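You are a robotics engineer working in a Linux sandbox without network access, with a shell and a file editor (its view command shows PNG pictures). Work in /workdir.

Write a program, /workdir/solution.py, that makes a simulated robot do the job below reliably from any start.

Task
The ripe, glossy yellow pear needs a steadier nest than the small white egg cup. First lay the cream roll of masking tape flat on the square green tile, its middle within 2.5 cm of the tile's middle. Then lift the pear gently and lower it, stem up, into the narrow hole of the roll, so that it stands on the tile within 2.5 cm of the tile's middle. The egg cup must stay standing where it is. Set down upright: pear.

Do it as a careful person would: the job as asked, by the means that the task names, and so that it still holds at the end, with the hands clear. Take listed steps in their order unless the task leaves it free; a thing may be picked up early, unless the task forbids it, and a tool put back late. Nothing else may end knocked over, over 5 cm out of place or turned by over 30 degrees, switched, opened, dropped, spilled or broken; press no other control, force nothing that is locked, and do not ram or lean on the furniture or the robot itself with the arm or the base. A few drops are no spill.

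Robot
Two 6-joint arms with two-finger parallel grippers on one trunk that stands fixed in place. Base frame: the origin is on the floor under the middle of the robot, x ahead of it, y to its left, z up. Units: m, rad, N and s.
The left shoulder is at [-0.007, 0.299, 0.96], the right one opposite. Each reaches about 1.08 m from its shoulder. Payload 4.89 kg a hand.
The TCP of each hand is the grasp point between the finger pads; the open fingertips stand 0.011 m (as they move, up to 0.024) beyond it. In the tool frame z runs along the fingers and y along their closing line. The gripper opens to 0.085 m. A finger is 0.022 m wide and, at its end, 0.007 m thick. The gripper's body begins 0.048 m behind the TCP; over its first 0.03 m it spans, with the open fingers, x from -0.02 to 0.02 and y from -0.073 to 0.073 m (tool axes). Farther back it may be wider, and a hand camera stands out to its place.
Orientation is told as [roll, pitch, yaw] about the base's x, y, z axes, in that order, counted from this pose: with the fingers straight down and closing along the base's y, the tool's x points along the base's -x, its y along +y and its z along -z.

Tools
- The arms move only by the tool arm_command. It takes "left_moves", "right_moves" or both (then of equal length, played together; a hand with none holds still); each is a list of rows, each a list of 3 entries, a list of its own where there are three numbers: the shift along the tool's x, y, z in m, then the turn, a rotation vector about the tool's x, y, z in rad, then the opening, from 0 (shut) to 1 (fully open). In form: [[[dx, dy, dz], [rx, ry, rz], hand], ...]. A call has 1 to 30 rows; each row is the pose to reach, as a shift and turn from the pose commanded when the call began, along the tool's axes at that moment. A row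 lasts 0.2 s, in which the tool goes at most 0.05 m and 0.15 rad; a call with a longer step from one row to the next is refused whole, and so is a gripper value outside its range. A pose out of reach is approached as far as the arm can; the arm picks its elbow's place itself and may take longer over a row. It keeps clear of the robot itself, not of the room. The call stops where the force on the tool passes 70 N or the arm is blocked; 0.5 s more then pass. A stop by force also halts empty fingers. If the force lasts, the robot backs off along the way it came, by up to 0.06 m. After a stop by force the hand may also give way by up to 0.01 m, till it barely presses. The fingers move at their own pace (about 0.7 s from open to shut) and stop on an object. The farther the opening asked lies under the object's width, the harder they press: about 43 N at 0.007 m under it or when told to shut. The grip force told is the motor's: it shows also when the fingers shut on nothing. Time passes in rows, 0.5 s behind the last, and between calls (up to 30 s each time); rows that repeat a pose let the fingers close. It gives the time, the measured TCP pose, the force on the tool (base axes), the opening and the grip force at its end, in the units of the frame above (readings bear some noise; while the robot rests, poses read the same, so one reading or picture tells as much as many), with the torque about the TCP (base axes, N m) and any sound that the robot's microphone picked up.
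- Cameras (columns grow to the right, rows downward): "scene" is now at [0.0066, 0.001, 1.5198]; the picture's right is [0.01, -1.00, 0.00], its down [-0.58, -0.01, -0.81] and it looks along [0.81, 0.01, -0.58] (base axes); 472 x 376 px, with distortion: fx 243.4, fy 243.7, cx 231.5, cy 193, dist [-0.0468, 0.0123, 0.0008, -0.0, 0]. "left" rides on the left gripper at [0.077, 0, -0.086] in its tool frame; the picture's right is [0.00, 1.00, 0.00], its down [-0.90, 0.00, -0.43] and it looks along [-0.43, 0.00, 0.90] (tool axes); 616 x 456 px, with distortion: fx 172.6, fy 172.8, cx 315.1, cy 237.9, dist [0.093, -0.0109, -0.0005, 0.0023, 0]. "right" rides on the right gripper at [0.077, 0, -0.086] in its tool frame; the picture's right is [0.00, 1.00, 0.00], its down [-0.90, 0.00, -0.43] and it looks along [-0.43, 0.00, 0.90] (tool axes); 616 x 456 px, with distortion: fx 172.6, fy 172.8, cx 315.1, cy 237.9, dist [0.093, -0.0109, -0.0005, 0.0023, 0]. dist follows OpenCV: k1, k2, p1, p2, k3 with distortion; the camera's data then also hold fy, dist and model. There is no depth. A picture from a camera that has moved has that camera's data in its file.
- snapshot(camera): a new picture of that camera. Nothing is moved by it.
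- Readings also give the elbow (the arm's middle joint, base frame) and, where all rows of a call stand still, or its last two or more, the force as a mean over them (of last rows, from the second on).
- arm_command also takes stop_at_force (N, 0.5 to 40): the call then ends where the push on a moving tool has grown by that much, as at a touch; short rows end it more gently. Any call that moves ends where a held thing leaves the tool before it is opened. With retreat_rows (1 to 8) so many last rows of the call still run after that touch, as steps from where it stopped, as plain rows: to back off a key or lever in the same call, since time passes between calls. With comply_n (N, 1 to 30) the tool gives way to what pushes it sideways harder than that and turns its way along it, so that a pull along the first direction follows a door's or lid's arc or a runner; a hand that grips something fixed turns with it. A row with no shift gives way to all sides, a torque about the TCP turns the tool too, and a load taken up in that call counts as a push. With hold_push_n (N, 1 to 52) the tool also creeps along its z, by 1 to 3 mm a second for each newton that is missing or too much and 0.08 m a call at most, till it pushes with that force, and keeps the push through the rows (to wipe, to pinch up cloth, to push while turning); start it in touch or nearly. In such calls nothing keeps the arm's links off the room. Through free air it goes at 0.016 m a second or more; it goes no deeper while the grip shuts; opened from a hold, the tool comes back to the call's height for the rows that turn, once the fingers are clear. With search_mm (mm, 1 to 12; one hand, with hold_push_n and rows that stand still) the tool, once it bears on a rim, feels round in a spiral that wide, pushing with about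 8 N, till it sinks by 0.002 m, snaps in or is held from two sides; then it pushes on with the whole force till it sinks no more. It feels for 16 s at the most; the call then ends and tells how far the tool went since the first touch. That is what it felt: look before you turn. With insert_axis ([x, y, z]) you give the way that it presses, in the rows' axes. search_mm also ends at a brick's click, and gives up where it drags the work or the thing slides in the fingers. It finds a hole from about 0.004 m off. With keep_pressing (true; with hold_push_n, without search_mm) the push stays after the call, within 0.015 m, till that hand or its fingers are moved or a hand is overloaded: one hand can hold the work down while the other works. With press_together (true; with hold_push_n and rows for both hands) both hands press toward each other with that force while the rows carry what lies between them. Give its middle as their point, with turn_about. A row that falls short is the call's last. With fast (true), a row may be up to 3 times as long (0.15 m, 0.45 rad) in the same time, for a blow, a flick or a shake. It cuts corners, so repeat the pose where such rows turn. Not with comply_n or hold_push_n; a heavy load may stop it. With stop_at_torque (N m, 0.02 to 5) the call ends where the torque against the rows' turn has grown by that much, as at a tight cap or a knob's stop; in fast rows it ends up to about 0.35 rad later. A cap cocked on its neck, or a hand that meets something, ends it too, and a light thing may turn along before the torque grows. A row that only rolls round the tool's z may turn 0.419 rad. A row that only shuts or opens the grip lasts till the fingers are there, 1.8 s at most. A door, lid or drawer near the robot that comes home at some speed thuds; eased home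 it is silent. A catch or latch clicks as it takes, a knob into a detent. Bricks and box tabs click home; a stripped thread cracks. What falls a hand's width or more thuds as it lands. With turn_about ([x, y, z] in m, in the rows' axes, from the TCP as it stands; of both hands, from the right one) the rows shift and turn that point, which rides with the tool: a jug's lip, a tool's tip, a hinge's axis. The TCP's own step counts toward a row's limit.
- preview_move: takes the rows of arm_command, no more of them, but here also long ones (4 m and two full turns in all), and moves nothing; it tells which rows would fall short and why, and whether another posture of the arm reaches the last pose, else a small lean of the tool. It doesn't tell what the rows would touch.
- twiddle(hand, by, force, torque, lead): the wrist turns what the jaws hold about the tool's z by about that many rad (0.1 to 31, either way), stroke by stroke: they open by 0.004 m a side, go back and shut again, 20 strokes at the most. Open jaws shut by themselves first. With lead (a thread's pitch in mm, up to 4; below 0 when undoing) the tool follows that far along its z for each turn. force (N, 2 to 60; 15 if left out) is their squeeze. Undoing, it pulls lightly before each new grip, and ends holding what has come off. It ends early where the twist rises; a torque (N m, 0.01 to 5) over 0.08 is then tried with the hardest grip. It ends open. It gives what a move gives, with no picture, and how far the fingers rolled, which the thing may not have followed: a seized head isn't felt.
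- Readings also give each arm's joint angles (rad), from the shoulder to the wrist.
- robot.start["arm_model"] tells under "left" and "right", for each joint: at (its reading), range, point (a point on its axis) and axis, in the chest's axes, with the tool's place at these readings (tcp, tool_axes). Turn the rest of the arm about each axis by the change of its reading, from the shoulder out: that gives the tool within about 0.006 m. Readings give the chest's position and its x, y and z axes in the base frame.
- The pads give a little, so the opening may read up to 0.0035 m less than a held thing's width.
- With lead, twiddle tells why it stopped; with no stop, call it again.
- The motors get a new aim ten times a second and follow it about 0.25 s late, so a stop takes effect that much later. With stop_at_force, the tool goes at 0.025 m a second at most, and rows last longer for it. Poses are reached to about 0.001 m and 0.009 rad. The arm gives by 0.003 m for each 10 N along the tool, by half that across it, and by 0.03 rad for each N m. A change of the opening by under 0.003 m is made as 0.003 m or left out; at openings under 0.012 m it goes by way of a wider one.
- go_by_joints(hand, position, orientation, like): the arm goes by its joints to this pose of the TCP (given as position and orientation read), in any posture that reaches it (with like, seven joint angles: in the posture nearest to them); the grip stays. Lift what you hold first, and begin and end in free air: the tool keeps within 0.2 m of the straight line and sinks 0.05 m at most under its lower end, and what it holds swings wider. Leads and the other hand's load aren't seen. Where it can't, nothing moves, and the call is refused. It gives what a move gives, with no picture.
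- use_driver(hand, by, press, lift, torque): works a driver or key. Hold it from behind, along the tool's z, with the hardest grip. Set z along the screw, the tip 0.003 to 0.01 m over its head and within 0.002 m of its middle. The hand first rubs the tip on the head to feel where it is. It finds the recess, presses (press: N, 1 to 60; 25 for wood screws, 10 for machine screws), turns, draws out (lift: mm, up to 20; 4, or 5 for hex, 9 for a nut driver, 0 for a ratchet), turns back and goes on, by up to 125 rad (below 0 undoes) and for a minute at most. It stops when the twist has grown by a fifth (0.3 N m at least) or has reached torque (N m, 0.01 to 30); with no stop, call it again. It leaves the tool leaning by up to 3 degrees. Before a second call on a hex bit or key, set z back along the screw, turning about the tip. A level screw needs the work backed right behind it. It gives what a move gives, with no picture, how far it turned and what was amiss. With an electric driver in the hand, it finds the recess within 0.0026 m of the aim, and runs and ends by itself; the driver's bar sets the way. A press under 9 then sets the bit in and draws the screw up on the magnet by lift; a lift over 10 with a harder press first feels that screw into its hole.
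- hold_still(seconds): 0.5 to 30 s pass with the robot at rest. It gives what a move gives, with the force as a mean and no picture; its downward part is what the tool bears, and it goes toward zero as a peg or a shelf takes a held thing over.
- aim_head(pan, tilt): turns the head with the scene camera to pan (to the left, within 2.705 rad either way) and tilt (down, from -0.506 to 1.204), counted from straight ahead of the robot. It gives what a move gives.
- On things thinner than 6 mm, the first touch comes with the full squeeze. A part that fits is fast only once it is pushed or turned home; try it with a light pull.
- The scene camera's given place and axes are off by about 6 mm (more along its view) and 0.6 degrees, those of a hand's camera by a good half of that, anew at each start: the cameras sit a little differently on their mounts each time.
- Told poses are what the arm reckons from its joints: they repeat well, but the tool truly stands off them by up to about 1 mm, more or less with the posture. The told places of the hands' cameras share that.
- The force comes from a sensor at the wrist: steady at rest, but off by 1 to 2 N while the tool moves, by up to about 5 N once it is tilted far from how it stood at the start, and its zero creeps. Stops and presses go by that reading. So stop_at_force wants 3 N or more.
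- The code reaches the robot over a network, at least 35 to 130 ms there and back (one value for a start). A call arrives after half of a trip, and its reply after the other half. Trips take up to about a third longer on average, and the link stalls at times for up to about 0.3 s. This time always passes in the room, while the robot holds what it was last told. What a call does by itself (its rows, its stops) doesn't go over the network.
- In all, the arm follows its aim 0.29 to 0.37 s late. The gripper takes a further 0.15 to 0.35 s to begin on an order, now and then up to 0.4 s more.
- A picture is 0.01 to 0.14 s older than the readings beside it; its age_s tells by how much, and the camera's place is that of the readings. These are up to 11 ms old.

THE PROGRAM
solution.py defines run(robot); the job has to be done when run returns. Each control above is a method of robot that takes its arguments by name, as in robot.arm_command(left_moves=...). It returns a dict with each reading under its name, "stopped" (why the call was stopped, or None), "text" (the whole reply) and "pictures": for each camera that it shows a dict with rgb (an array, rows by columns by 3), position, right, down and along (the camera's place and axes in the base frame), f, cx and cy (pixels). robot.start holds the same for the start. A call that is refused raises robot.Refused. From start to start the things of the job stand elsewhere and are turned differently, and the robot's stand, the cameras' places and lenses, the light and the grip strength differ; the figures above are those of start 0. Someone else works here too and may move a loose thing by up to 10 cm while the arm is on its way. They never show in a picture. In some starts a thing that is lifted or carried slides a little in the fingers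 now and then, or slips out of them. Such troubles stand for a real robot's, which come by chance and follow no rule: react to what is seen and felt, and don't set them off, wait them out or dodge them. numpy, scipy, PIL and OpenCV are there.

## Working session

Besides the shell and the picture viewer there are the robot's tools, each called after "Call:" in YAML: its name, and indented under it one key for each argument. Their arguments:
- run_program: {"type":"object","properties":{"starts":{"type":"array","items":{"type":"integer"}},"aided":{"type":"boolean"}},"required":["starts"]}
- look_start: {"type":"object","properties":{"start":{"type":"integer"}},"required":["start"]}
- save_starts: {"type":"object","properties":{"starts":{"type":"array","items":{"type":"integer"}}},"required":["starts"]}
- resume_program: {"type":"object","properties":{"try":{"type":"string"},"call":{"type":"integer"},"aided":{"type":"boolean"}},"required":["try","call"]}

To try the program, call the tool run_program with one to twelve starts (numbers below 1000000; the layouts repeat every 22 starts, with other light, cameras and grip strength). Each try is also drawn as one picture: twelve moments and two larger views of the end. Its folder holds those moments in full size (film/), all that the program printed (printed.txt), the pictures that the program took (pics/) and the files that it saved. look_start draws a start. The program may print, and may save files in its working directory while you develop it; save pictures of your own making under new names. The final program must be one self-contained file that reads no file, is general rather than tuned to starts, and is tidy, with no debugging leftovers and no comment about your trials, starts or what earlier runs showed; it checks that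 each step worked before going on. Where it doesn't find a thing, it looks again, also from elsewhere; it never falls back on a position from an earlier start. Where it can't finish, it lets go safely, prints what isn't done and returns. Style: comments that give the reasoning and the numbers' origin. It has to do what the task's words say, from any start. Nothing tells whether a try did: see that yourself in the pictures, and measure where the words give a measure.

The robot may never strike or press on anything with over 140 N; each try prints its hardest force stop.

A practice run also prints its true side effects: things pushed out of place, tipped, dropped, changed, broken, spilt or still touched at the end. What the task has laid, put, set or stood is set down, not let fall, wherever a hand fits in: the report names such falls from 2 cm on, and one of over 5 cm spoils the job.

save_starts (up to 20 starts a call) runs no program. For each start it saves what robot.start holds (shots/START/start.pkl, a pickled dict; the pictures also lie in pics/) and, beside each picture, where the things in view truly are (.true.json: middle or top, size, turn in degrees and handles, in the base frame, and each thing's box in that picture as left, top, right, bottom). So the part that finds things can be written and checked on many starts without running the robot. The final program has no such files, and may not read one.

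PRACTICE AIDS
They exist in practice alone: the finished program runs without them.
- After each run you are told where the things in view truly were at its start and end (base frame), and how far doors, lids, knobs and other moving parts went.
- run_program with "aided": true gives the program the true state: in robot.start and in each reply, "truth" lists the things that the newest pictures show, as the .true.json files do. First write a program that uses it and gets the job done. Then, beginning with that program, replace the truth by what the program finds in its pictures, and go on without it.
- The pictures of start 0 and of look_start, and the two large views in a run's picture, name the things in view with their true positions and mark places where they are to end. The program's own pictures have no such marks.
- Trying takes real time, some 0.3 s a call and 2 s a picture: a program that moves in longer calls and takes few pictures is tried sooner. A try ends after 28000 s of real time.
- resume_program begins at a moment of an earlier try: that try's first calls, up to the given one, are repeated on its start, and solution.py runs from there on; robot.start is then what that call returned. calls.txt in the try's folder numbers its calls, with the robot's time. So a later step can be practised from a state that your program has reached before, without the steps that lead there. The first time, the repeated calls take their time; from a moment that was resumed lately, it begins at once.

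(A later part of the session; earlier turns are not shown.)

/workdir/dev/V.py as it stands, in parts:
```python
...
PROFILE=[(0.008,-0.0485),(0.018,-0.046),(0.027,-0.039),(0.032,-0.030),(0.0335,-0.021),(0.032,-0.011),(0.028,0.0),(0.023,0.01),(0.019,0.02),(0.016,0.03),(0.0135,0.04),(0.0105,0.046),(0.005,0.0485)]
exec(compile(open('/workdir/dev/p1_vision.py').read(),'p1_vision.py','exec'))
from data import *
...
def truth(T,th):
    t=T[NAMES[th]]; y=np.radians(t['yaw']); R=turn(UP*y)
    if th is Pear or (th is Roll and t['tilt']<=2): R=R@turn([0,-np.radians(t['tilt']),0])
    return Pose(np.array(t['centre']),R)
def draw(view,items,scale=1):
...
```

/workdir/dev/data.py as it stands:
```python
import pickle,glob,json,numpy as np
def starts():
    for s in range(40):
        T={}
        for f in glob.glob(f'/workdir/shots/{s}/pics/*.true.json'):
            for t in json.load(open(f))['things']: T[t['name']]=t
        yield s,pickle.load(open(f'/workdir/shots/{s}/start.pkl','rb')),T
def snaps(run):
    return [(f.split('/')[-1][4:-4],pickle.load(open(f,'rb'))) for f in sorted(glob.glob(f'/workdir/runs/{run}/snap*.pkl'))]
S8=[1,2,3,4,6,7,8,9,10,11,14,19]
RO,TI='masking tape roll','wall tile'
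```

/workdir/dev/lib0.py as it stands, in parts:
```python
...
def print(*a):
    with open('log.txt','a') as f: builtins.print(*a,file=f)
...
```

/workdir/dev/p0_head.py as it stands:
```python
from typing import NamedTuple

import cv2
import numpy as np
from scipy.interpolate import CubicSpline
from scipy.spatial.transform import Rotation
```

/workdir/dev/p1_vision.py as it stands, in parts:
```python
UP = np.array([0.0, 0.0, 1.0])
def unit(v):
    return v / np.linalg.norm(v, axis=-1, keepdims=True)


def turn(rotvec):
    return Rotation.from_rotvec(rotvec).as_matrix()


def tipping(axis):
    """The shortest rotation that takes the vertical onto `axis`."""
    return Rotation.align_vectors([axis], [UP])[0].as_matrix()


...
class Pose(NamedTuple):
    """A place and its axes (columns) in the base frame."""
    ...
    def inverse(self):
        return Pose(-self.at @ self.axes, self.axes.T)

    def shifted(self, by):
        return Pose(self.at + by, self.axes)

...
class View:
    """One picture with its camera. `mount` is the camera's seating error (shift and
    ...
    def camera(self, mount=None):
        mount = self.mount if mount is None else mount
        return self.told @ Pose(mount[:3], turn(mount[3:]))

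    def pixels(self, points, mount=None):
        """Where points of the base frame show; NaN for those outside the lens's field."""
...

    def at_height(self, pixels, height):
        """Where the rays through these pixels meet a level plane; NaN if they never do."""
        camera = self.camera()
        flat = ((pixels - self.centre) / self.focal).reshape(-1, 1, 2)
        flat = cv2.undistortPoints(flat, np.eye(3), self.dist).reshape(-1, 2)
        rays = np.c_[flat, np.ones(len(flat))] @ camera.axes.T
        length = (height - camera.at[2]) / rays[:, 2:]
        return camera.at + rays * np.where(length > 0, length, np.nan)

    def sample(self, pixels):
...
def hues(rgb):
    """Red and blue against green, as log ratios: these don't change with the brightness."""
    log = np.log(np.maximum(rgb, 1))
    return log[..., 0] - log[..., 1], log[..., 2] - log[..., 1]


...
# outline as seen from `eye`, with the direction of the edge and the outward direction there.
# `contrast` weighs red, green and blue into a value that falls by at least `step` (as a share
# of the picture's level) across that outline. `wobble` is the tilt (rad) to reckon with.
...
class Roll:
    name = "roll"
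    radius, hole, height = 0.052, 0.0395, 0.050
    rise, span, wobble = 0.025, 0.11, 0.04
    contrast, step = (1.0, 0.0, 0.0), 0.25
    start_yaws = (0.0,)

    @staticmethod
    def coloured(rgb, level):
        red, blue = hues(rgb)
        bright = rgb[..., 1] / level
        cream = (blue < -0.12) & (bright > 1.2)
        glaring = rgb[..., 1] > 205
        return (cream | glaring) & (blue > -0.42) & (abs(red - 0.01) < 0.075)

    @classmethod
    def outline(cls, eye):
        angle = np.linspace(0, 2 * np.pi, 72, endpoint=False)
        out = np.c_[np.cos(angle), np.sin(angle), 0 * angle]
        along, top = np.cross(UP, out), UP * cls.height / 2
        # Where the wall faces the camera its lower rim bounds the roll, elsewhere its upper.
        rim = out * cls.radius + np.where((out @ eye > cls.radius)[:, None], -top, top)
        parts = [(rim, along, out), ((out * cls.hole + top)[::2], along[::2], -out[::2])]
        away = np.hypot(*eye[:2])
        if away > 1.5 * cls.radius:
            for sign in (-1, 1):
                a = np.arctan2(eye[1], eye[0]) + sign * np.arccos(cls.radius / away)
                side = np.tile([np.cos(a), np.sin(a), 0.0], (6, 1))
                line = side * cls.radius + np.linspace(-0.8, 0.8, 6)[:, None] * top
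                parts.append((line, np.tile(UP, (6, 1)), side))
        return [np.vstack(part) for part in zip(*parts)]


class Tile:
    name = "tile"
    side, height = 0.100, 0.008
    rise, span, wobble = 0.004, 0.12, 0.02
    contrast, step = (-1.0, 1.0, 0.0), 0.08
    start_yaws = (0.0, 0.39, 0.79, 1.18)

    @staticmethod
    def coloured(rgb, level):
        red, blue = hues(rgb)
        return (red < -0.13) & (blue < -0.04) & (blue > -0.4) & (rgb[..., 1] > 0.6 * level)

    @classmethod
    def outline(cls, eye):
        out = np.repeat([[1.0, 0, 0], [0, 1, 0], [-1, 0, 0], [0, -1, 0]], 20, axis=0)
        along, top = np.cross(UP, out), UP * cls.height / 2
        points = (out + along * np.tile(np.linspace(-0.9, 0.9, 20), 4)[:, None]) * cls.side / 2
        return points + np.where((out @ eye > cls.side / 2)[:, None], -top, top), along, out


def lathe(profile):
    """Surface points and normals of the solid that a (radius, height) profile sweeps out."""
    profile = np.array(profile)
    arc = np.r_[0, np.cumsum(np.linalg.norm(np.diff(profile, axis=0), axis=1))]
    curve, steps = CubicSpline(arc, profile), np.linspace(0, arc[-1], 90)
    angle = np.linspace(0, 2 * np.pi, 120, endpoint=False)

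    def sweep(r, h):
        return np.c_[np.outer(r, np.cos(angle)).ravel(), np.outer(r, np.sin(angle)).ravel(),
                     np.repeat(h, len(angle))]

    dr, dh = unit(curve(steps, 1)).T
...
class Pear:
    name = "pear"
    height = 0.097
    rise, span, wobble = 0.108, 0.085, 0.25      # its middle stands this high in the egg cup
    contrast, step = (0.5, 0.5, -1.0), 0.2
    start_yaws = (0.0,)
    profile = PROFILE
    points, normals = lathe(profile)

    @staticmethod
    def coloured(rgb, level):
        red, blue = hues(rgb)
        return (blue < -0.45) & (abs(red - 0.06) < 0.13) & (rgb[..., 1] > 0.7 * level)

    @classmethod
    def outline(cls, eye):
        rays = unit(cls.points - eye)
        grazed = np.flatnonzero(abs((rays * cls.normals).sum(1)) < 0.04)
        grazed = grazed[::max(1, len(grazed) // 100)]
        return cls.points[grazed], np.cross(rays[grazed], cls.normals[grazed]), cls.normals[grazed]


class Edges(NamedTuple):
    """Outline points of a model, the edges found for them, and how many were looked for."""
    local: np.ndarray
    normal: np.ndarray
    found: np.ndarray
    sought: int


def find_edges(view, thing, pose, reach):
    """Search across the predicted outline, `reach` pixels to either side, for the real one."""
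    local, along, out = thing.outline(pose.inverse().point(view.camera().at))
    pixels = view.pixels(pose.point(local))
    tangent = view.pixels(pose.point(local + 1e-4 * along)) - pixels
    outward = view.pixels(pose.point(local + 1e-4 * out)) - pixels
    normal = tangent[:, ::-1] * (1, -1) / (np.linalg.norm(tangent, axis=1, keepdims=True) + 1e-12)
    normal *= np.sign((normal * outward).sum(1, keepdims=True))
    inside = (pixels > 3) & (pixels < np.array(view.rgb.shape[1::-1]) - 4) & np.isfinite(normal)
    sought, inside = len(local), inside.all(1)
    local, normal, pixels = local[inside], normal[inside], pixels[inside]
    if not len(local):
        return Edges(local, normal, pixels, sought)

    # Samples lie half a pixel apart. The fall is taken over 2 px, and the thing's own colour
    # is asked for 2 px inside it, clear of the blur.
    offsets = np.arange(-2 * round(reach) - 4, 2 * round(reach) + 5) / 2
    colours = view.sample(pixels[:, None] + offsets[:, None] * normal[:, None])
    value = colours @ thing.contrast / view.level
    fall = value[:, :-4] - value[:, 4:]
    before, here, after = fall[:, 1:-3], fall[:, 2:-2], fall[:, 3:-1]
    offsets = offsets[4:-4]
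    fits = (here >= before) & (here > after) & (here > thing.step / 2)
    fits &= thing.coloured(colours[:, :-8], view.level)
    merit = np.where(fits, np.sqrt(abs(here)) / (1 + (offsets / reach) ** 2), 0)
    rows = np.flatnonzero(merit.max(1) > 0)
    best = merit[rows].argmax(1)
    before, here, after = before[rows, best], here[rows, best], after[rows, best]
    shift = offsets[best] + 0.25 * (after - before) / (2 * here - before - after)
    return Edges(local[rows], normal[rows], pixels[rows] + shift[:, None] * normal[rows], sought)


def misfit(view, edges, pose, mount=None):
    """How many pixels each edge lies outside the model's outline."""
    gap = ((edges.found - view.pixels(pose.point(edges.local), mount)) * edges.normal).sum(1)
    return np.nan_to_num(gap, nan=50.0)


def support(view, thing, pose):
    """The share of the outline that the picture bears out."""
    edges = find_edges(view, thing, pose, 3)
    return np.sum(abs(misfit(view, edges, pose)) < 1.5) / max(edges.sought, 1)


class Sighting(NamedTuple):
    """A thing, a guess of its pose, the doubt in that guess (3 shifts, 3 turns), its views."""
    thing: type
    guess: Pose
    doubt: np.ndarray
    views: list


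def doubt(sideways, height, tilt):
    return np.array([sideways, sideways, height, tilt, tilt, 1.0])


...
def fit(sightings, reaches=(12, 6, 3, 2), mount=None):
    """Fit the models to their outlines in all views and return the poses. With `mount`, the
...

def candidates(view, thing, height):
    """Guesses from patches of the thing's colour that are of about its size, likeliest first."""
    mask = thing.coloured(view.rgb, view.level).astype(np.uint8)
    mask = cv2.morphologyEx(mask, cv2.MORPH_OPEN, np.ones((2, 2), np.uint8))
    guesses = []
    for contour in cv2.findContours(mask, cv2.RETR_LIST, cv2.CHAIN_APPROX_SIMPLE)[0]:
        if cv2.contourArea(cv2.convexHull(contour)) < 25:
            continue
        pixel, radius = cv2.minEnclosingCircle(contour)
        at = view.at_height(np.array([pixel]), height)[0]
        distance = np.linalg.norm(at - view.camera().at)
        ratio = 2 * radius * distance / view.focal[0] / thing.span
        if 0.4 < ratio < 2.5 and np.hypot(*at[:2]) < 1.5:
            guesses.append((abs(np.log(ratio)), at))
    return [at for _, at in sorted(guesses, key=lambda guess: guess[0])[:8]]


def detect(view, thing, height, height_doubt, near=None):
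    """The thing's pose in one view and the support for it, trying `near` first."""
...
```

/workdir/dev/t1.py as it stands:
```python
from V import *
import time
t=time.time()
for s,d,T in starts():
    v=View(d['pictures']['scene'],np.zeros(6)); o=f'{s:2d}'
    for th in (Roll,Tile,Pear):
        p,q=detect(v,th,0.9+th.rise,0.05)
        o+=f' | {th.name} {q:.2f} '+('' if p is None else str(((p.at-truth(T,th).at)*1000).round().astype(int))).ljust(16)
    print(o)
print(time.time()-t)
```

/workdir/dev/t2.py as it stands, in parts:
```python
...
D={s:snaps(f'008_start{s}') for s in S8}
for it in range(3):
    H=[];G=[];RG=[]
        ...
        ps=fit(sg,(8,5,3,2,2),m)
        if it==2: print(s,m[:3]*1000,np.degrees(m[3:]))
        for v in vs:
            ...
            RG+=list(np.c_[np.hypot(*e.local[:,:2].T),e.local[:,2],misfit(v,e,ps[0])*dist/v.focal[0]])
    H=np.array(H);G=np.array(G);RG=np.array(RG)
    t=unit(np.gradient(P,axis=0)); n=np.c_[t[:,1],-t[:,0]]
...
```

```bash
cd /workdir/dev; sed -i 's/^PROFILE=.*/PROFILE=[(0.008,-0.0493),(0.0195,-0.0475),(0.0279,-0.0397),(0.0322,-0.0301),(0.0339,-0.021),(0.0333,-0.0107),(0.0301,0.0009),(0.0252,0.011),(0.0205,0.0206),(0.0169,0.0303),(0.0133,0.0399),(0.0103,0.0458),(0.005,0.0485)]/' V.py
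cat > t3.py <<'E'
from V import *
D={s:snaps(f'008_start{s}') for s in S8}
rows=[];ims=[]
for s in S8:
    m=np.zeros(6); sel=[(n,d) for n,d in D[s] if any(k in n for k in('nesttop','pearlook','pearhover','pearat'))]
    vs=[View(d['pic'],m) for n,d in sel]; T=sel[-1][1]['T']
    ps=fit([Sighting(th,truth(T,th),np.array([.0003]*3+[.004]*3),vs) for th in (Roll,Tile)]+[Sighting(Pear,truth(T,Pear),np.array([.002]*3+[.1]*3),vs)],(8,5,3,2,2),m)
    tp=truth(T,Pear); rel=tp.inverse()@ps[2]
    print(s,'fit pear in truth frame',rel.at*1000,np.degrees(rel.axes[:2,2]),m[:3]*1000)
    for v in vs:
        e=find_edges(v,Pear,tp,4); dist=np.linalg.norm(v.camera().at-tp.at)
        rows+=list(np.c_[e.local[:,2],np.degrees(np.arctan2(e.local[:,1],e.local[:,0]))%360,misfit(v,e,tp)*dist/v.focal[0]*1000])
    if s in(1,2,3,4,9,10):
        v=vs[-1]; c=(v.pixels(tp.at[None])[0]*2).astype(int); im=draw(v,[(Pear,tp)],2); ims.append(im[c[1]-170:c[1]+230,c[0]-130:c[0]+130])
rows=np.array(rows)
for h in np.arange(0.04,-0.046,-0.008):
    o=[]
    for a in range(0,360,45):
        k=(abs(rows[:,0]-h)<0.004)&(abs((rows[:,1]-a+180)%360-180)<23); o.append(np.median(rows[k,2]) if k.sum()>4 else np.nan)
    print(f'{h:6.3f}',np.array(o))
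cv2.imwrite('a.jpg',np.hstack(ims))
E
python3 t3.py
```

```text
1 fit pear in truth frame [-0.7 -0.2  0.3] [-4.2 -3.2] [-2.4  1.3  0.1]
2 fit pear in truth frame [-0.5 -1.3  0.6] [-3.2 -2.8] [-1.9 -3.5  0.5]
3 fit pear in truth frame [-0.8 -1.6  0.2] [-3.  -2.6] [ 1.7  0.5 -9.3]
4 fit pear in truth frame [ 0.9 -1.2 -0.2] [-5.  -5.3] [-2.7 -3.2  1.1]
6 fit pear in truth frame [-1.1 -1.   0.9] [-2.1 -3. ] [ 5.9 -2.1 -2.1]
7 fit pear in truth frame [ 0.6 -0.7 -0.5] [-4.1 -4. ] [-1.8 -1.3 -1.2]
8 fit pear in truth frame [-0.8 -1.6 -1.5] [-5.  -2.5] [ 0.6 -0.2 -2.1]
9 fit pear in truth frame [ 0.6 -0.8 -1. ] [-5.8 -3.4] [-3.5  3.1  4.3]
10 fit pear in truth frame [-0.1 -0.7 -0.7] [-4.7 -2.5] [2.3 3.2 3.2]
11 fit pear in truth frame [-0.3 -0.9 -1.3] [-6.4 -2.5] [-0.6  2.6 -1. ]
14 fit pear in truth frame [ 0.1 -1.2 -0.7] [-2.6 -0.3] [1.  3.2 5.3]
19 fit pear in truth frame [-0.5 -2.2  0.1] [-3.7 -5. ] [3.5 0.6 0.2]
 0.040 [-0.9 -2.7 -2.4 -1.3 -0.2  4.3 -1.2  0.3]
 0.032 [-0.7 -1.8 -2.6 -0.9  2.3  4.2  2.2 -0.8]
 0.024 [-1.3 -2.3 -1.8 -1.1  1.7  3.3  1.9 -1.1]
 0.016 [-0.7 -1.7 -1.2 -0.7  1.1  2.5  0.6 -0.1]
 0.008 [-0.4 -1.1 -1.  -0.3  0.9  1.7  0.3  0.1]
 0.000 [-0.1 -0.8 -0.9 -0.4  1.1  1.6  0.4  0.1]
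-0.008 [ 0.4 -0.5 -0.7 -0.8  0.9  1.3 -0.1  0.5]
-0.016 [ 0.8 -0.3 -0.3 -0.8  0.2  0.6 -0.5  1. ]
-0.024 [ 2.2  0.2  0.1 -0.8 -0.5  0.1 -0.9  1.4]
-0.032 [ 3.1  1.6  0.4 -1.4 -1.5 -0.9 -0.3  2.1]
-0.040 [ 2.8  2.1  0.4 -1.6 -1.9 -1.8  0.1  2.2]
```

View /workdir/dev/a.jpg

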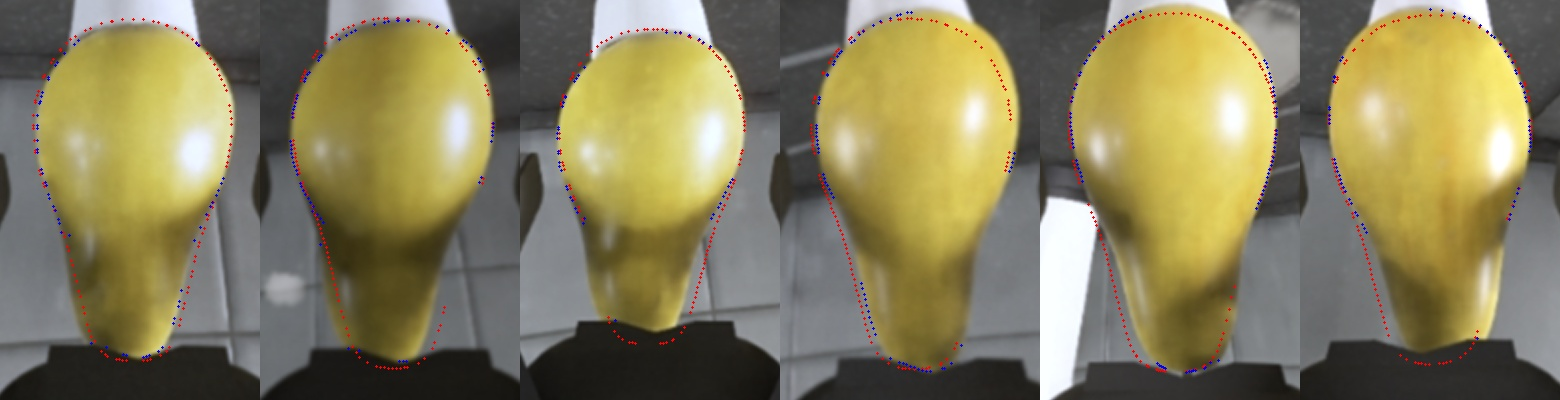

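```bash
cd /workdir/dev; python3 - <<'E'
s=open('V.py').read()
s=s.replace("    return Pose(np.array(t['centre']),R)","    p=Pose(np.array(t['centre']),R)\n    return p@Pose(np.array([-.0003,-.0011,0]),tipping(unit(np.array([-.072,-.054,1])))) if th is Pear else p")
open('V.py','w').write(s)
s=open('p1_vision.py').read()
s=s.replace("(blue < -0.45) & (abs(red - 0.06) < 0.13) & (rgb[..., 1] > 0.7 * level)","(blue < -0.40) & (abs(red - 0.06) < 0.14) & (rgb[..., 1] > 0.55 * level)").replace("radius, hole, height = 0.052, 0.0395","radius, hole, height = 0.0523, 0.0391")
open('p1_vision.py','w').write(s)
s=open('t2.py').read()
s=s.replace("'pearat'))]","'pearat'))]; extra=[(n,d) for n,d in D[s] if s in(1,2,14) and ('pearlift' in n or 'nesthover' in n)]")
s=s.replace("    H=np.array(H)","""        for n,d in extra:
            v=View(d['pic'],m); p=fit([Sighting(Pear,truth(d['T'],Pear),np.array([.0005]*3+[.1]*3),[v])],(8,5,3,2))[0]
            e=find_edges(v,Pear,p,5); dist=np.linalg.norm(v.camera().at-p.at)
            H+=list(e.local[:,2]); G+=list(misfit(v,e,p)*dist/v.focal[0])
    H=np.array(H)""").replace("if it==2: print","if it==9: print").replace("range(3)","range(4)")
open('t2.py','w').write(s)
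E
sed -i 's/^PROFILE=.*/PROFILE=[(0.008,-0.0493),(0.0195,-0.0468),(0.0275,-0.0397),(0.0322,-0.0301),(0.0339,-0.021),(0.0333,-0.0107),(0.0301,0.0),(0.0252,0.01),(0.0205,0.020),(0.0169,0.03),(0.0133,0.04),(0.0103,0.0458),(0.005,0.0485)]/' V.py
python3 t2.py | tail -3 | tee /tmp/o; P=$(tail -1 /tmp/o); sed -i "s/^PROFILE=.*/PROFILE=$P/" V.py; python3 t3.py | tail -11
```

```text
corr mm [ 0.4  0.1  0.1  0.1 -0.  -0.  -0.   0.1  0.   0.  -0.   0.1  0. ]
roll [np.float64(0.13), np.float64(-0.2), np.float64(-0.29), np.float64(0.09)]
[[0.0081, -0.0501], [0.0203, -0.0485], [0.0278, -0.0399], [0.0323, -0.0301], [0.0339, -0.021], [0.0334, -0.0107], [0.0305, 0.0002], [0.0257, 0.0102], [0.0206, 0.02], [0.017, 0.03], [0.0136, 0.0401], [0.0105, 0.046], [0.005, 0.0485]]
 0.040 [ 2.   0.5 -0.1 -1.4 -1.1  0.3  0.2  1.2]
 0.032 [ 1.3 -0.2 -0.2 -0.9  1.2  1.   0.7  0.3]
 0.024 [ 0.7 -0.7 -0.1 -0.5  0.4  1.1 -0.4 -0. ]
 0.016 [-0.3 -0.5  0.2 -0.3  0.4  1.3 -0.2 -0.1]
 0.008 [-0.3 -0.7  0.1  0.2  1.   1.6 -0.  -0.2]
 0.000 [-0.5 -1.  -0.5 -0.1  1.7  1.9  0.2 -0.4]
-0.008 [ 0.  -1.  -0.3  0.1  1.4  1.7  0.1 -0.3]
-0.016 [ 0.5 -0.8  0.1 -0.1  1.2  1.1 -0.3  0. ]
-0.024 [ 0.9 -0.6  0.1 -0.   0.3 -0.1 -0.5  0.5]
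-0.032 [ 1.5  0.7  0.2 -0.3 -0.6 -0.7 -0.6  1.3]
-0.040 [ 1.8  1.1  0.4 -0.9 -0.9 -1.1 -0.3  1.5]
```

```bash
cd /workdir/dev; sed -i 's/^PROFILE=.*/PROFILE=[(0.008,-0.0495),(0.0200,-0.0478),(0.0278,-0.0399),(0.0323,-0.0301),(0.0339,-0.021),(0.0334,-0.0107),(0.0305,0.0),(0.0257,0.01),(0.0206,0.020),(0.017,0.03),(0.0136,0.04),(0.0105,0.046),(0.005,0.0485)]/' V.py; sed -i 's/0.0523, 0.0391/0.0522, 0.0390/' p1_vision.py
cat > t4.py <<'E'
from V import *
import time
D={s:snaps(f'008_start{s}') for s in S8}
E=[];E2=[];t=time.time()
for s in S8:
    m=np.zeros(6); sel=[(n,d) for n,d in D[s] if any(k in n for k in('nesttop','pearlook','pearhover'))]
    vs=[View(d['pic'],m) for n,d in sel]; T=sel[-1][1]['T']
    g=[detect(vs[0],Roll,0.94,0.03),detect(vs[0],Tile,0.92,0.03),detect(vs[3],Pear,1.02,0.03)]
    ps=fit([Sighting(th,p[0],doubt(.02,.02,th.wobble),vs) for th,p in zip((Roll,Tile,Pear),g)],(16,10,6,4,3,2),m)
    e=[(p.at-truth(T,th).at)*1000 for th,p in zip((Roll,Tile,Pear),ps)]
    a=np.degrees((truth(T,Pear).inverse()@ps[2]).axes[:2,2])
    # left hand
    ml=np.zeros(6); sel=[(n,d) for n,d in D[s] if any(k in n for k in('rolltop','rollhover'))]
    vl=[View(d['pic'],ml) for n,d in sel]; gl=detect(vl[0],Roll,0.94,0.03)
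    pl=fit([Sighting(Roll,gl[0],doubt(.02,.02,.04),vl)],(16,10,6,4,3,2),ml)[0]; el=(pl.at-truth(sel[0][1]['T'],Roll).at)*1000
    print(s,[round(float(x[1]),2) for x in g+[gl]],*e,a,'L',el); E.append(np.r_[e[0],e[1],e[2],a,el])
print(np.mean(E,0),np.std(E,0),time.time()-t,sep='\n')
E
python3 t4.py
```

```text
1 [0.55, 0.12, 0.54, 1.0] [-3.2  2.  -2.4] [  6.8 -26.3   0.6] [-1.8  1.7 -1.5] [ 0.2 -0.3] L [-2.1 -1.7 -0.5]Traceback (most recent call last):
  File "/workdir/dev/t4.py", line 9, in <module>
    ps=fit([Sighting(th,p[0],doubt(.02,.02,th.wobble),vs) for th,p in zip((Roll,Tile,Pear),g)],(16,10,6,4,3,2),m)
  File "p1_vision.py", line 280, in fit
    for i, (s, pose) in enumerate(zip(sightings, poses(x))) for view in s.views]
                                                 ~~~~~^^^
  File "p1_vision.py", line 276, in poses
    return [s.guess.nudged(x[6 * i:6 * i + 6]) for i, s in enumerate(sightings)]
            ^^^^^^^^^^^^^^
AttributeError: 'NoneType' object has no attribute 'nudged'
```

```bash
cd /workdir/dev; cat > t5.py <<'E'
from V import *
ims=[]
for s in S8[:8]:
    n,d=[x for x in snaps(f'008_start{s}') if 'nesttop' in x[0]][0]
    v=View(d['pic'],np.zeros(6)); g=[(th,)+detect(v,th,0.915+th.rise,0.03) for th in (Roll,Tile,Pear)]
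    print(s,[round(float(x[2]),2) for x in g])
    c=(v.pixels(truth(d['T'],Roll).at[None])[0]).astype(int); sl=np.s_[(c[1]-55)*2:(c[1]+55)*2,(c[0]-55)*2:(c[0]+55)*2]
    M=cv2.resize(np.dstack([th.coloured(v.rgb,v.level) for th in (Roll,Tile,Pear)]).astype(np.uint8)*255,None,fx=2,fy=2)
    ims.append(np.vstack([draw(v,[x[:2] for x in g],2)[sl],M[sl]]))
cv2.imwrite('a.png',np.hstack(ims))
E
python3 t5.py
```

```text
1 [0.55, 0.12, 0.41]
2 [0.47, 0.0, 0.0]
3 [0.96, 0.14, 0.0]
4 [0.61, 0.0, 0.35]
6 [0.78, 0.04, 0.0]
7 [0.84, 0.28, 0.0]
8 [0.72, 0.35, 0.0]
9 [0.78, 0.16, 0.0]
```

View /workdir/dev/a.png

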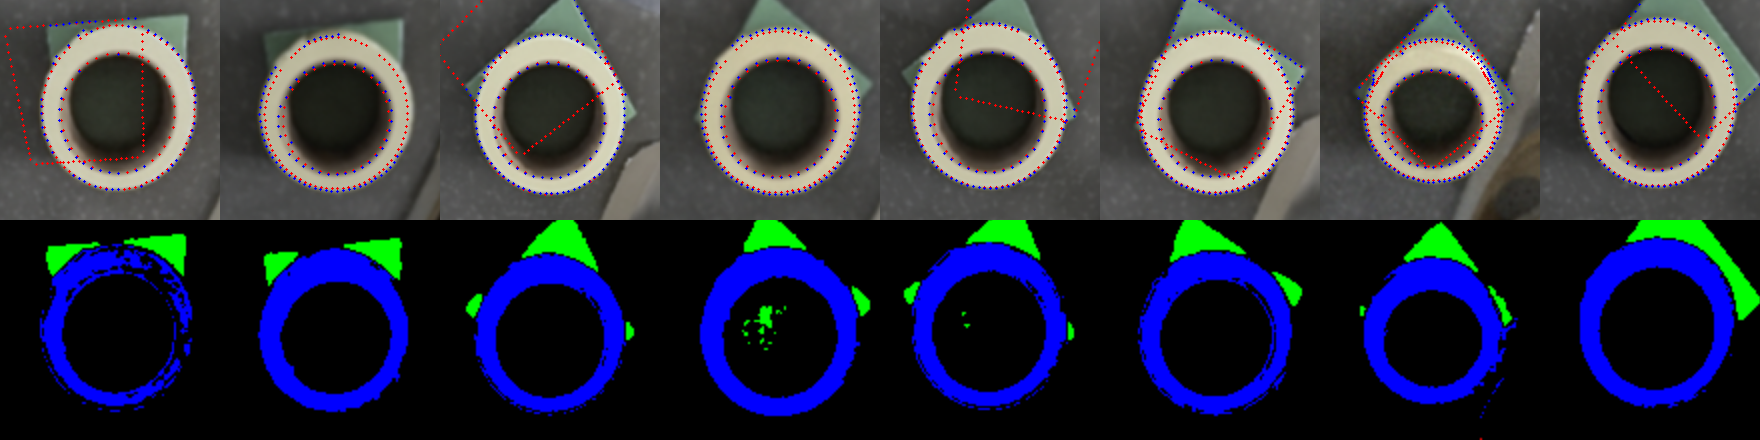

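```bash
cd /workdir/dev; python3 - <<'E'
s=open('p1_vision.py').read()
s=s.replace('''    def coloured(rgb, level):
        red, blue = hues(rgb)
        bright = rgb[..., 1] / level
        cream = (blue < -0.12) & (bright > 1.2)
        glaring = rgb[..., 1] > 205
        return (cream | glaring) & (blue > -0.42) & (abs(red - 0.01) < 0.075)
''','''    def coloured(rgb, level, slack=0.0):
        red, blue = hues(rgb)
        cream = (blue < -0.11 + 3 * slack) & (rgb[..., 1] > (1.2 - 4 * slack) * level)
        glaring = rgb[..., 1] > 205
        return (cream | glaring) & (blue > -0.42) & (abs(red - 0.01) < 0.075 + slack / 2)
''')
s=s.replace('''    def coloured(rgb, level):
        red, blue = hues(rgb)
        return (red < -0.13) & (blue < -0.04) & (blue > -0.4) & (rgb[..., 1] > 0.6 * level)
''','''    def coloured(rgb, level, slack=0.0):
        red, blue = hues(rgb)
        return (red < -0.13 + slack) & (abs(blue + 0.22) < 0.18 + slack) & (rgb[..., 1] > 0.6 * level)
''')
s=s.replace('''    def coloured(rgb, level):
        red, blue = hues(rgb)
        return (blue < -0.40) & (abs(red - 0.06) < 0.14) & (rgb[..., 1] > 0.55 * level)
''','''    def coloured(rgb, level, slack=0.0):
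        red, blue = hues(rgb)
        bright = rgb[..., 1] > (0.8 - 7 * slack) * level
        return (blue < -0.45 + 2.5 * slack) & (abs(red - 0.06) < 0.13 + slack) & bright
''')
s=s.replace("fits &= thing.coloured(colours[:, :-8], view.level)","fits &= thing.coloured(colours[:, :-8], view.level, slack=0.045)")
s=s.replace("# is asked for 2 px inside it, clear of the blur.","# is asked for 2 px inside it, with some slack as colours bleed across an edge.")
open('p1_vision.py','w').write(s)
s=open('t4.py').read()
s=s.replace("detect(vs[0],Tile,0.92,0.03)","(truth(T,Tile).shifted([.003,-.003,.002]),1)")
open('t4.py','w').write(s)
E
python3 t4.py; python3 t1.py | awk -F'|' '{split($2,a," ");split($3,b," ");split($4,c," "); printf "%s %s %s %s; ",$1,a[2],b[2],c[2]}'
```

```text
1 [0.98, 1.0, 0.59, 1.0] [-1.8  1.3 -1.4] [-2.2  0.5  0.1] [-1.9  1.4 -0.8] [-0.3 -0.2] L [-2.1 -1.8 -0.4]
2 [0.76, 1.0, 0.8, 1.0] [2.1 1.4 1.5] [ 1.5 -0.6  2.2] [0.1 0.3 3.7] [0.1 0.8] L [-2.5  0.5  0.3]
3 [0.99, 1.0, 0.26, 1.0] [ 0.6 -0.5 -1.5] [-0.4 -0.5 -1.4] [ 0.3 -0.9 -0.7] [-0.2  1.3] L [ 0.2 -1.6  0.1]
4 [0.57, 1.0, 0.96, 1.0] [1.4 2.2 0.7] [0.8 2.3 1.1] [0.3 2.4 2.1] [-0.  -1.4] L [-1.5 -2.3  0.1]
6 [0.77, 1.0, 0.43, 1.0] [-1.5 -0.4  0.6] [-1.2 -0.5  1. ] [-1.2 -1.1  0.4] [0.7 0. ] L [-0.2 -0.4  0.5]
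7 [0.81, 1.0, 0.4, 0.99] [-0.2  1.7  0.8] [-0.1  1.9  1.4] [0.4 2.4 0.2] [-2.9 -4. ] L [-1.8 -6.4 -0.3]
8 [0.97, 1.0, 0.87, 1.0] [-0.4 -0.4 -2. ] [-0.3 -0.1 -2.5] [ 0.7  0.9 -2.8] [ 0.6 -0.5] L [-2.2  0.6 -0.3]
9 [0.85, 1.0, 1.0, 1.0] [ 1.7  0.3 -0.9] [ 1.8 -0.2 -0.4] [-0.7  0.4 -0.4] [-0.6 -1.1] L [-1.3 -1.2 -0.2]
10 [0.94, 1.0, 0.91, 1.0] [ 1.2 -1.3 -2.4] [ 1.4 -1.3 -2.3] [ 0.7 -0.9 -1.2] [ 0.5 -0.2] L [ 3.5 -0.8  0.1]
11 [0.83, 1.0, 0.98, 0.99] [-0.1  0.6  0.4] [0.3 0.3 0.4] [-0.2  0.6 -0.9] [-1.8  0. ] L [-1.  -1.   0.6]
14 [0.85, 1.0, 0.83, 1.0] [-0.4 -0.5  0.8] [-0.7 -0.3  0.3] [-1.3 -0.6  1.4] [ 1.  -2.6] L [ 0.9 -1.4 -0.8]
19 [0.78, 1.0, 0.43, 1.0] [ 0.8 -1.2  1.5] [ 0.8 -0.1  1.4] [23.1 -9.5  2.3] [ 7.2 28.7] L [-2.6 -0.7 -1. ]
[ 0.3  0.3 -0.2  0.1  0.1  0.1  1.7 -0.4  0.3  0.4  1.7 -0.9 -1.4 -0.1]
[1.2 1.1 1.3 1.1 1.  1.4 6.5 3.  1.7 2.3 8.3 1.7 1.7 0.5]
15.462144136428833
 0  1.00 1.00 1.00;  1  1.00 1.00 0.85;  2  1.00 1.00 1.00;  3  1.00 1.00 0.88;  4  0.98 1.00 0.61;  5  1.00 1.00 1.00;  6  1.00 1.00 0.90;  7  1.00 1.00 0.76;  8  1.00 1.00 0.90;  9  1.00 1.00 0.97; 10  1.00 1.00 1.00; 11  1.00 1.00 1.00; 12  1.00 1.00 0.82; 13  1.00 1.00 1.00; 14  1.00 1.00 0.89; 15  1.00 0.99 1.00; 16  1.00 1.00 1.00; 17  1.00 1.00 0.96; 18  1.00 1.00 0.97; 19  1.00 1.00 0.82; 20  1.00 1.00 0.69; 21  1.00 1.00 0.45; 22  1.00 1.00 0.74; 23  1.00 1.00 1.00; 24  1.00 1.00 0.97; 25  1.00 1.00 0.21; 26  1.00 1.00 0.95; 27  1.00 1.00 1.00; 28  1.00 1.00 0.75; 29  0.98 1.00 0.00; 30  1.00 1.00 0.86; 31  1.00 1.00 0.96; 32  1.00 1.00 1.00; 33  1.00 1.00 1.00; 34  1.00 1.00 1.00; 35  1.00 1.00 0.96; 36  1.00 1.00 1.00; 37  1.00 1.00 1.00; 38  1.00 1.00 0.85; 39  1.00 1.00 0.98; 6.644380807876587   ; 
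```

```bash
cd /workdir/dev; python3 - <<'E'
s=open('p1_vision.py').read()
s=s.replace('''    def at_height(self, pixels, height):
        """Where the rays through these pixels meet a level plane; NaN if they never do."""
        camera = self.camera()
        flat = ((pixels - self.centre) / self.focal).reshape(-1, 1, 2)
        flat = cv2.undistortPoints(flat, np.eye(3), self.dist).reshape(-1, 2)
        rays = np.c_[flat, np.ones(len(flat))] @ camera.axes.T
        length = (height - camera.at[2]) / rays[:, 2:]
        return camera.at + rays * np.where(length > 0, length, np.nan)
''','''    def rays(self, pixels):
        flat = ((pixels - self.centre) / self.focal).reshape(-1, 1, 2)
        flat = cv2.undistortPoints(flat, np.eye(3), self.dist).reshape(-1, 2)
        return unit(np.c_[flat, np.ones(len(flat))] @ self.camera().axes.T)

    def at_height(self, rays, height):
        """Where these rays meet a level plane; far off if they never do."""
        eye = self.camera().at
        length = (height - eye[2]) / rays[..., 2:]
        return eye + rays * np.where(length > 0, length, 10.0)
''')
s=s.replace('''    start_yaws = (0.0,)

    @staticmethod
    def coloured(rgb, level, slack=0.0):
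        red, blue = hues(rgb)
        cream''','''
    @staticmethod
    def coloured(rgb, level, slack=0.0):
        red, blue = hues(rgb)
        cream''').replace("    start_yaws = (0.0, 0.39, 0.79, 1.18)\n","").replace("    start_yaws = (0.0,)\n","")
s=s.replace('''        return [np.vstack(part) for part in zip(*parts)]
''','''        return [np.vstack(part) for part in zip(*parts)]

    @classmethod
    def guesses(cls, view, border, height):
        points = view.at_height(border, height)
        middle = cv2.minEnclosingCircle(points[:, :2].astype(np.float32))[0]
        return [Pose(np.array([*middle, height]), np.eye(3))]
''')
s=s.replace('''-top, top), along, out
''','''-top, top), along, out

    @classmethod
    def guesses(cls, view, border, height):
        """One corner may be all that shows, so try squares that share a corner with the patch."""
        points, poses = view.at_height(border, height), []
        for yaw in np.arange(0, np.pi / 2, 0.08):
            axes = turn(UP * yaw)
            low, high = np.percentile(points @ axes, [1, 99], axis=0)
            poses += [Pose(axes @ [x, y, height], axes)
                      for x in (low[0] + cls.side / 2, high[0] - cls.side / 2)
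                      for y in (low[1] + cls.side / 2, high[1] - cls.side / 2)]
        return sorted(poses, key=lambda pose: -support(view, cls, pose, 3.0))[:3]
''')
s=s.replace('''cls.normals[grazed]), cls.normals[grazed]
''','''cls.normals[grazed]), cls.normals[grazed]

    @classmethod
    def guesses(cls, view, border, height):
        """The widest circle within the patch is the belly, and its size tells its distance.
        The tip lies on the ray farthest from it, either nearer to the camera or farther off."""
        eye, middle = view.camera().at, unit(border.mean(0))
        inner = unit(np.vstack([middle + share * (border - middle) for share in (0.05, 0.2, 0.35)]))
        angles = np.arccos(np.clip(inner @ border.T, -1, 1))
        best = angles.min(1).argmax()
        belly = eye + inner[best] * cls.radius / np.sin(max(angles[best].min(), 1e-3))
        tip, length = border[angles[best].argmax()], cls.height / 2 - cls.belly
        foot = eye + tip * ((belly - eye) @ tip) - belly
        along = np.sqrt(max(length ** 2 - foot @ foot, 0))
        axes = [UP, unit(foot + tip * along), unit(foot - tip * along)]
        level = view.at_height(inner[best], height + cls.belly) - UP * cls.belly
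        return [Pose(level, np.eye(3))] + [Pose(belly - a * cls.belly, tipping(a)) for a in axes]
''')
s=s.replace("    height = 0.097\n","    height, radius, belly = 0.097, 0.034, -0.017      # the belly is widest below the middle\n")
i=s.index("def support("); j=s.index("class Sighting")
s=s[:i]+'''def support(view, thing, pose, within=None):
    """The share of the outline that the picture bears out, to 1.5 px or 2 % of the thing's size."""
    within = within or max(1.5, 0.02 * size_in(view, thing, pose))
    edges = find_edges(view, thing, pose, within + 1.5)
    good = abs(misfit(view, edges, pose)) < within
    if thing is Tile:
        # A straight side leaves the tile free to slide along it: both directions must show.
        lengthwise = abs(edges.local[:, 0]) > abs(edges.local[:, 1])
        return 2 * min(np.sum(good & lengthwise), np.sum(good & ~lengthwise)) / edges.sought
    return np.sum(good) / max(edges.sought, 1)


def size_in(view, thing, pose):
    """The thing's size in the picture, in pixels."""
    return view.focal[0] * thing.span / np.linalg.norm(pose.at - view.camera().at)


'''+s[j:]
s=s[:s.index("def candidates(")]+'''def track(view, thing, guess, slack):
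    """The thing's pose in one view, from a guess, and the support for it."""
    size = size_in(view, thing, guess)
    reaches = [np.clip(size * share, 2, 30) for share in (0.2, 0.15, 0.1, 0.06, 0.04, 0.025)]
    pose = fit([Sighting(thing, guess, slack, [view])], reaches)[0]
    return pose, support(view, thing, pose)


def patches(view, thing, height):
    """The borders, as rays, of patches of the thing's colour, those nearest its size first."""
    mask = thing.coloured(view.rgb, view.level).astype(np.uint8)
    mask = cv2.morphologyEx(mask, cv2.MORPH_OPEN, np.ones((3, 3), np.uint8))
    found = []
    for contour in cv2.findContours(mask, cv2.RETR_EXTERNAL, cv2.CHAIN_APPROX_NONE)[0]:
        if cv2.contourArea(cv2.convexHull(contour)) < 25:
            continue
        border = view.rays(contour[::len(contour) // 150 + 1, 0].astype(float))
        at = view.at_height(unit(border.mean(0)), height)
        across = np.arccos(np.clip(border @ border.T, -1, 1).min())
        ratio = across * np.linalg.norm(at - view.camera().at) / thing.span
        if 0.2 < ratio < 3 and 0.3 < at[0] and np.hypot(*at[:2]) < 1.5:
            found.append((abs(np.log(ratio)), border))
    return [border for _, border in sorted(found, key=lambda patch: patch[0])[:6]]


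def detect(view, thing, height, height_doubt, near=None):
    """The thing's pose anywhere in one view and the support for it, trying `near` first."""
    slack = doubt(0.03, height_doubt, thing.wobble)
    best = (None, 0.0) if near is None else track(view, thing, near, slack)
    guesses = (guess for border in patches(view, thing, height)
               for guess in thing.guesses(view, border, height))
    while best[1] < 0.8 and (guess := next(guesses, None)) is not None:
        found = track(view, thing, guess, slack)
        # A later guess has to be clearly better, as the earlier ones are the likelier.
        if found[1] > best[1] + 0.05:
            best = found
    return best
'''
s=s.replace("# `contrast` weighs","# `guesses` gives likely poses for a patch of its colour.\n# `contrast` weighs")
open('p1_vision.py','w').write(s)
E
cat > t6.py <<'E'
from V import *
import collections,time
R=collections.defaultdict(list); t0=time.time(); bad=[]
for s in S8:
    for n,d in snaps(f'008_start{s}'):
        tag=n.split('_')[2]; v=View(d['pic'],np.zeros(6))
        for th in {'rolltop':[Roll],'rollhover':[Roll],'rollat':[Roll],'tilehover':[Tile],'rollleft':[Roll,Tile],'nesttop':[Roll,Tile],'pearlook':[Pear],'pearhover':[Pear],'pearat':[Pear],'end':[Roll,Tile,Pear]}.get(tag,[]):
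            tp=truth(d['T'],th); p,q=detect(v,th,tp.at[2]+0.003,0.006)
            e=999 if p is None else np.linalg.norm(p.at-tp.at)*1000
            R[tag,th.name].append((q,e))
            if p is not None and (e>15 or q<0.7 and th is not Tile) and tag in('nesttop','pearlook','rollleft','pearhover'):
                c=v.pixels(tp.at[None])[0].astype(int); im=np.pad(draw(v,[(th,p)],2),((200,200),(200,200),(0,0)))[c[1]*2+90:c[1]*2+310,c[0]*2+90:c[0]*2+310].copy(); cv2.putText(im,f'{s} {tag} {q:.2f} {e:.0f}',(2,12),0,.45,(0,255,255)); bad.append(im)
for k,v in R.items(): print(k,' '.join(f'{q:.2f}/{e:.0f}' for q,e in sorted(v)[:12]))
print(time.time()-t0,len(bad))
if bad: cv2.imwrite('a.png',np.hstack(bad[:8]))
E
python3 t6.py;  python3 t1.py | awk -F'|' '{split($2,a," ");split($3,b," ");split($4,c," "); if(a[2]<0.9||b[2]<0.9||c[2]<0.8) print}'
```

```text
('rolltop', 'roll') 0.26/4 0.35/5 0.44/4 0.52/4 0.52/5 0.62/7 0.71/5 0.83/8 0.84/4 0.98/5 1.00/5 1.00/6
('rollhover', 'roll') 0.08/51 0.22/222 0.96/4 0.96/5 0.96/5 0.96/7 0.97/7 0.97/7 0.97/3 0.97/6 0.98/4 0.98/7
('rollat', 'roll') 0.12/115 0.17/46 0.25/29 0.28/143 0.32/93 0.33/4 0.33/138 0.37/6 0.37/79 0.41/116 0.50/580068 0.52/1434
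('tilehover', 'tile') 0.50/2 0.50/3 0.50/6 0.53/5 0.53/6 0.55/7 0.57/9 0.57/10 0.60/5 0.60/5 0.65/8 0.68/6
('rollleft', 'roll') 0.98/2 0.99/6 0.99/7 0.99/7 1.00/3 1.00/4 1.00/4 1.00/5 1.00/5 1.00/5 1.00/7 1.00/9
('rollleft', 'tile') 0.00/999 0.30/5 0.30/6 0.33/2 0.35/3 0.40/7 0.42/4 0.42/6 0.45/4 0.45/6 0.45/9 0.50/8
('nesttop', 'roll') 0.31/4 0.96/5 0.96/6 0.98/4 0.98/4 0.99/4 0.99/6 0.99/2 1.00/4 1.00/6 1.00/8 1.00/8
('nesttop', 'tile') 0.20/4 0.23/2 0.23/4 0.23/5 0.23/6 0.23/7 0.33/4 0.33/4 0.33/5 0.33/6 0.33/6 0.33/8
('pearlook', 'pear') 0.33/8 0.34/735 0.38/1076 0.42/6 0.50/4123 0.52/9 0.52/322 0.59/8 0.65/12 0.65/14 0.71/14 0.72/2
('pearhover', 'pear') 0.37/8 0.40/10 0.43/4 0.51/5 0.78/5 0.81/14 0.82/5 0.89/9 0.90/15 0.91/13 0.91/4 0.91/2
('pearat', 'pear') 0.54/4 0.56/3 0.63/15 0.75/5 0.81/8 0.82/4 0.87/6 0.87/3 0.90/9 0.96/3 1.00/6 1.00/10
('end', 'roll') 0.13/70 0.73/4 0.75/6
('end', 'tile') 0.30/4 0.33/4 0.45/8
('end', 'pear') 0.49/31 0.51/817 0.52/272
21.511099576950073 21
 4 | roll 0.99 [ 16  15 -11]    | tile 1.00 [13 10 -7]       | pear 0.62 [ 1 18  2]      
 7 | roll 1.00 [  6   4 -14]    | tile 1.00 [ 1 -2 -5]       | pear 0.74 [ 45  -9 -27]   
20 | roll 1.00 [  4  -5 -17]    | tile 1.00 [ 3 -4 -7]       | pear 0.75 [1001 -375 -514]
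22 | roll 1.00 [ 32  15 -19]    | tile 1.00 [8 6 3]          | pear 0.74 [ 45  -8 -24]   
29 | roll 0.98 [ 27   6 -12]    | tile 1.00 [10 -4  2]       | pear 0.00                 
8.585066080093384
```

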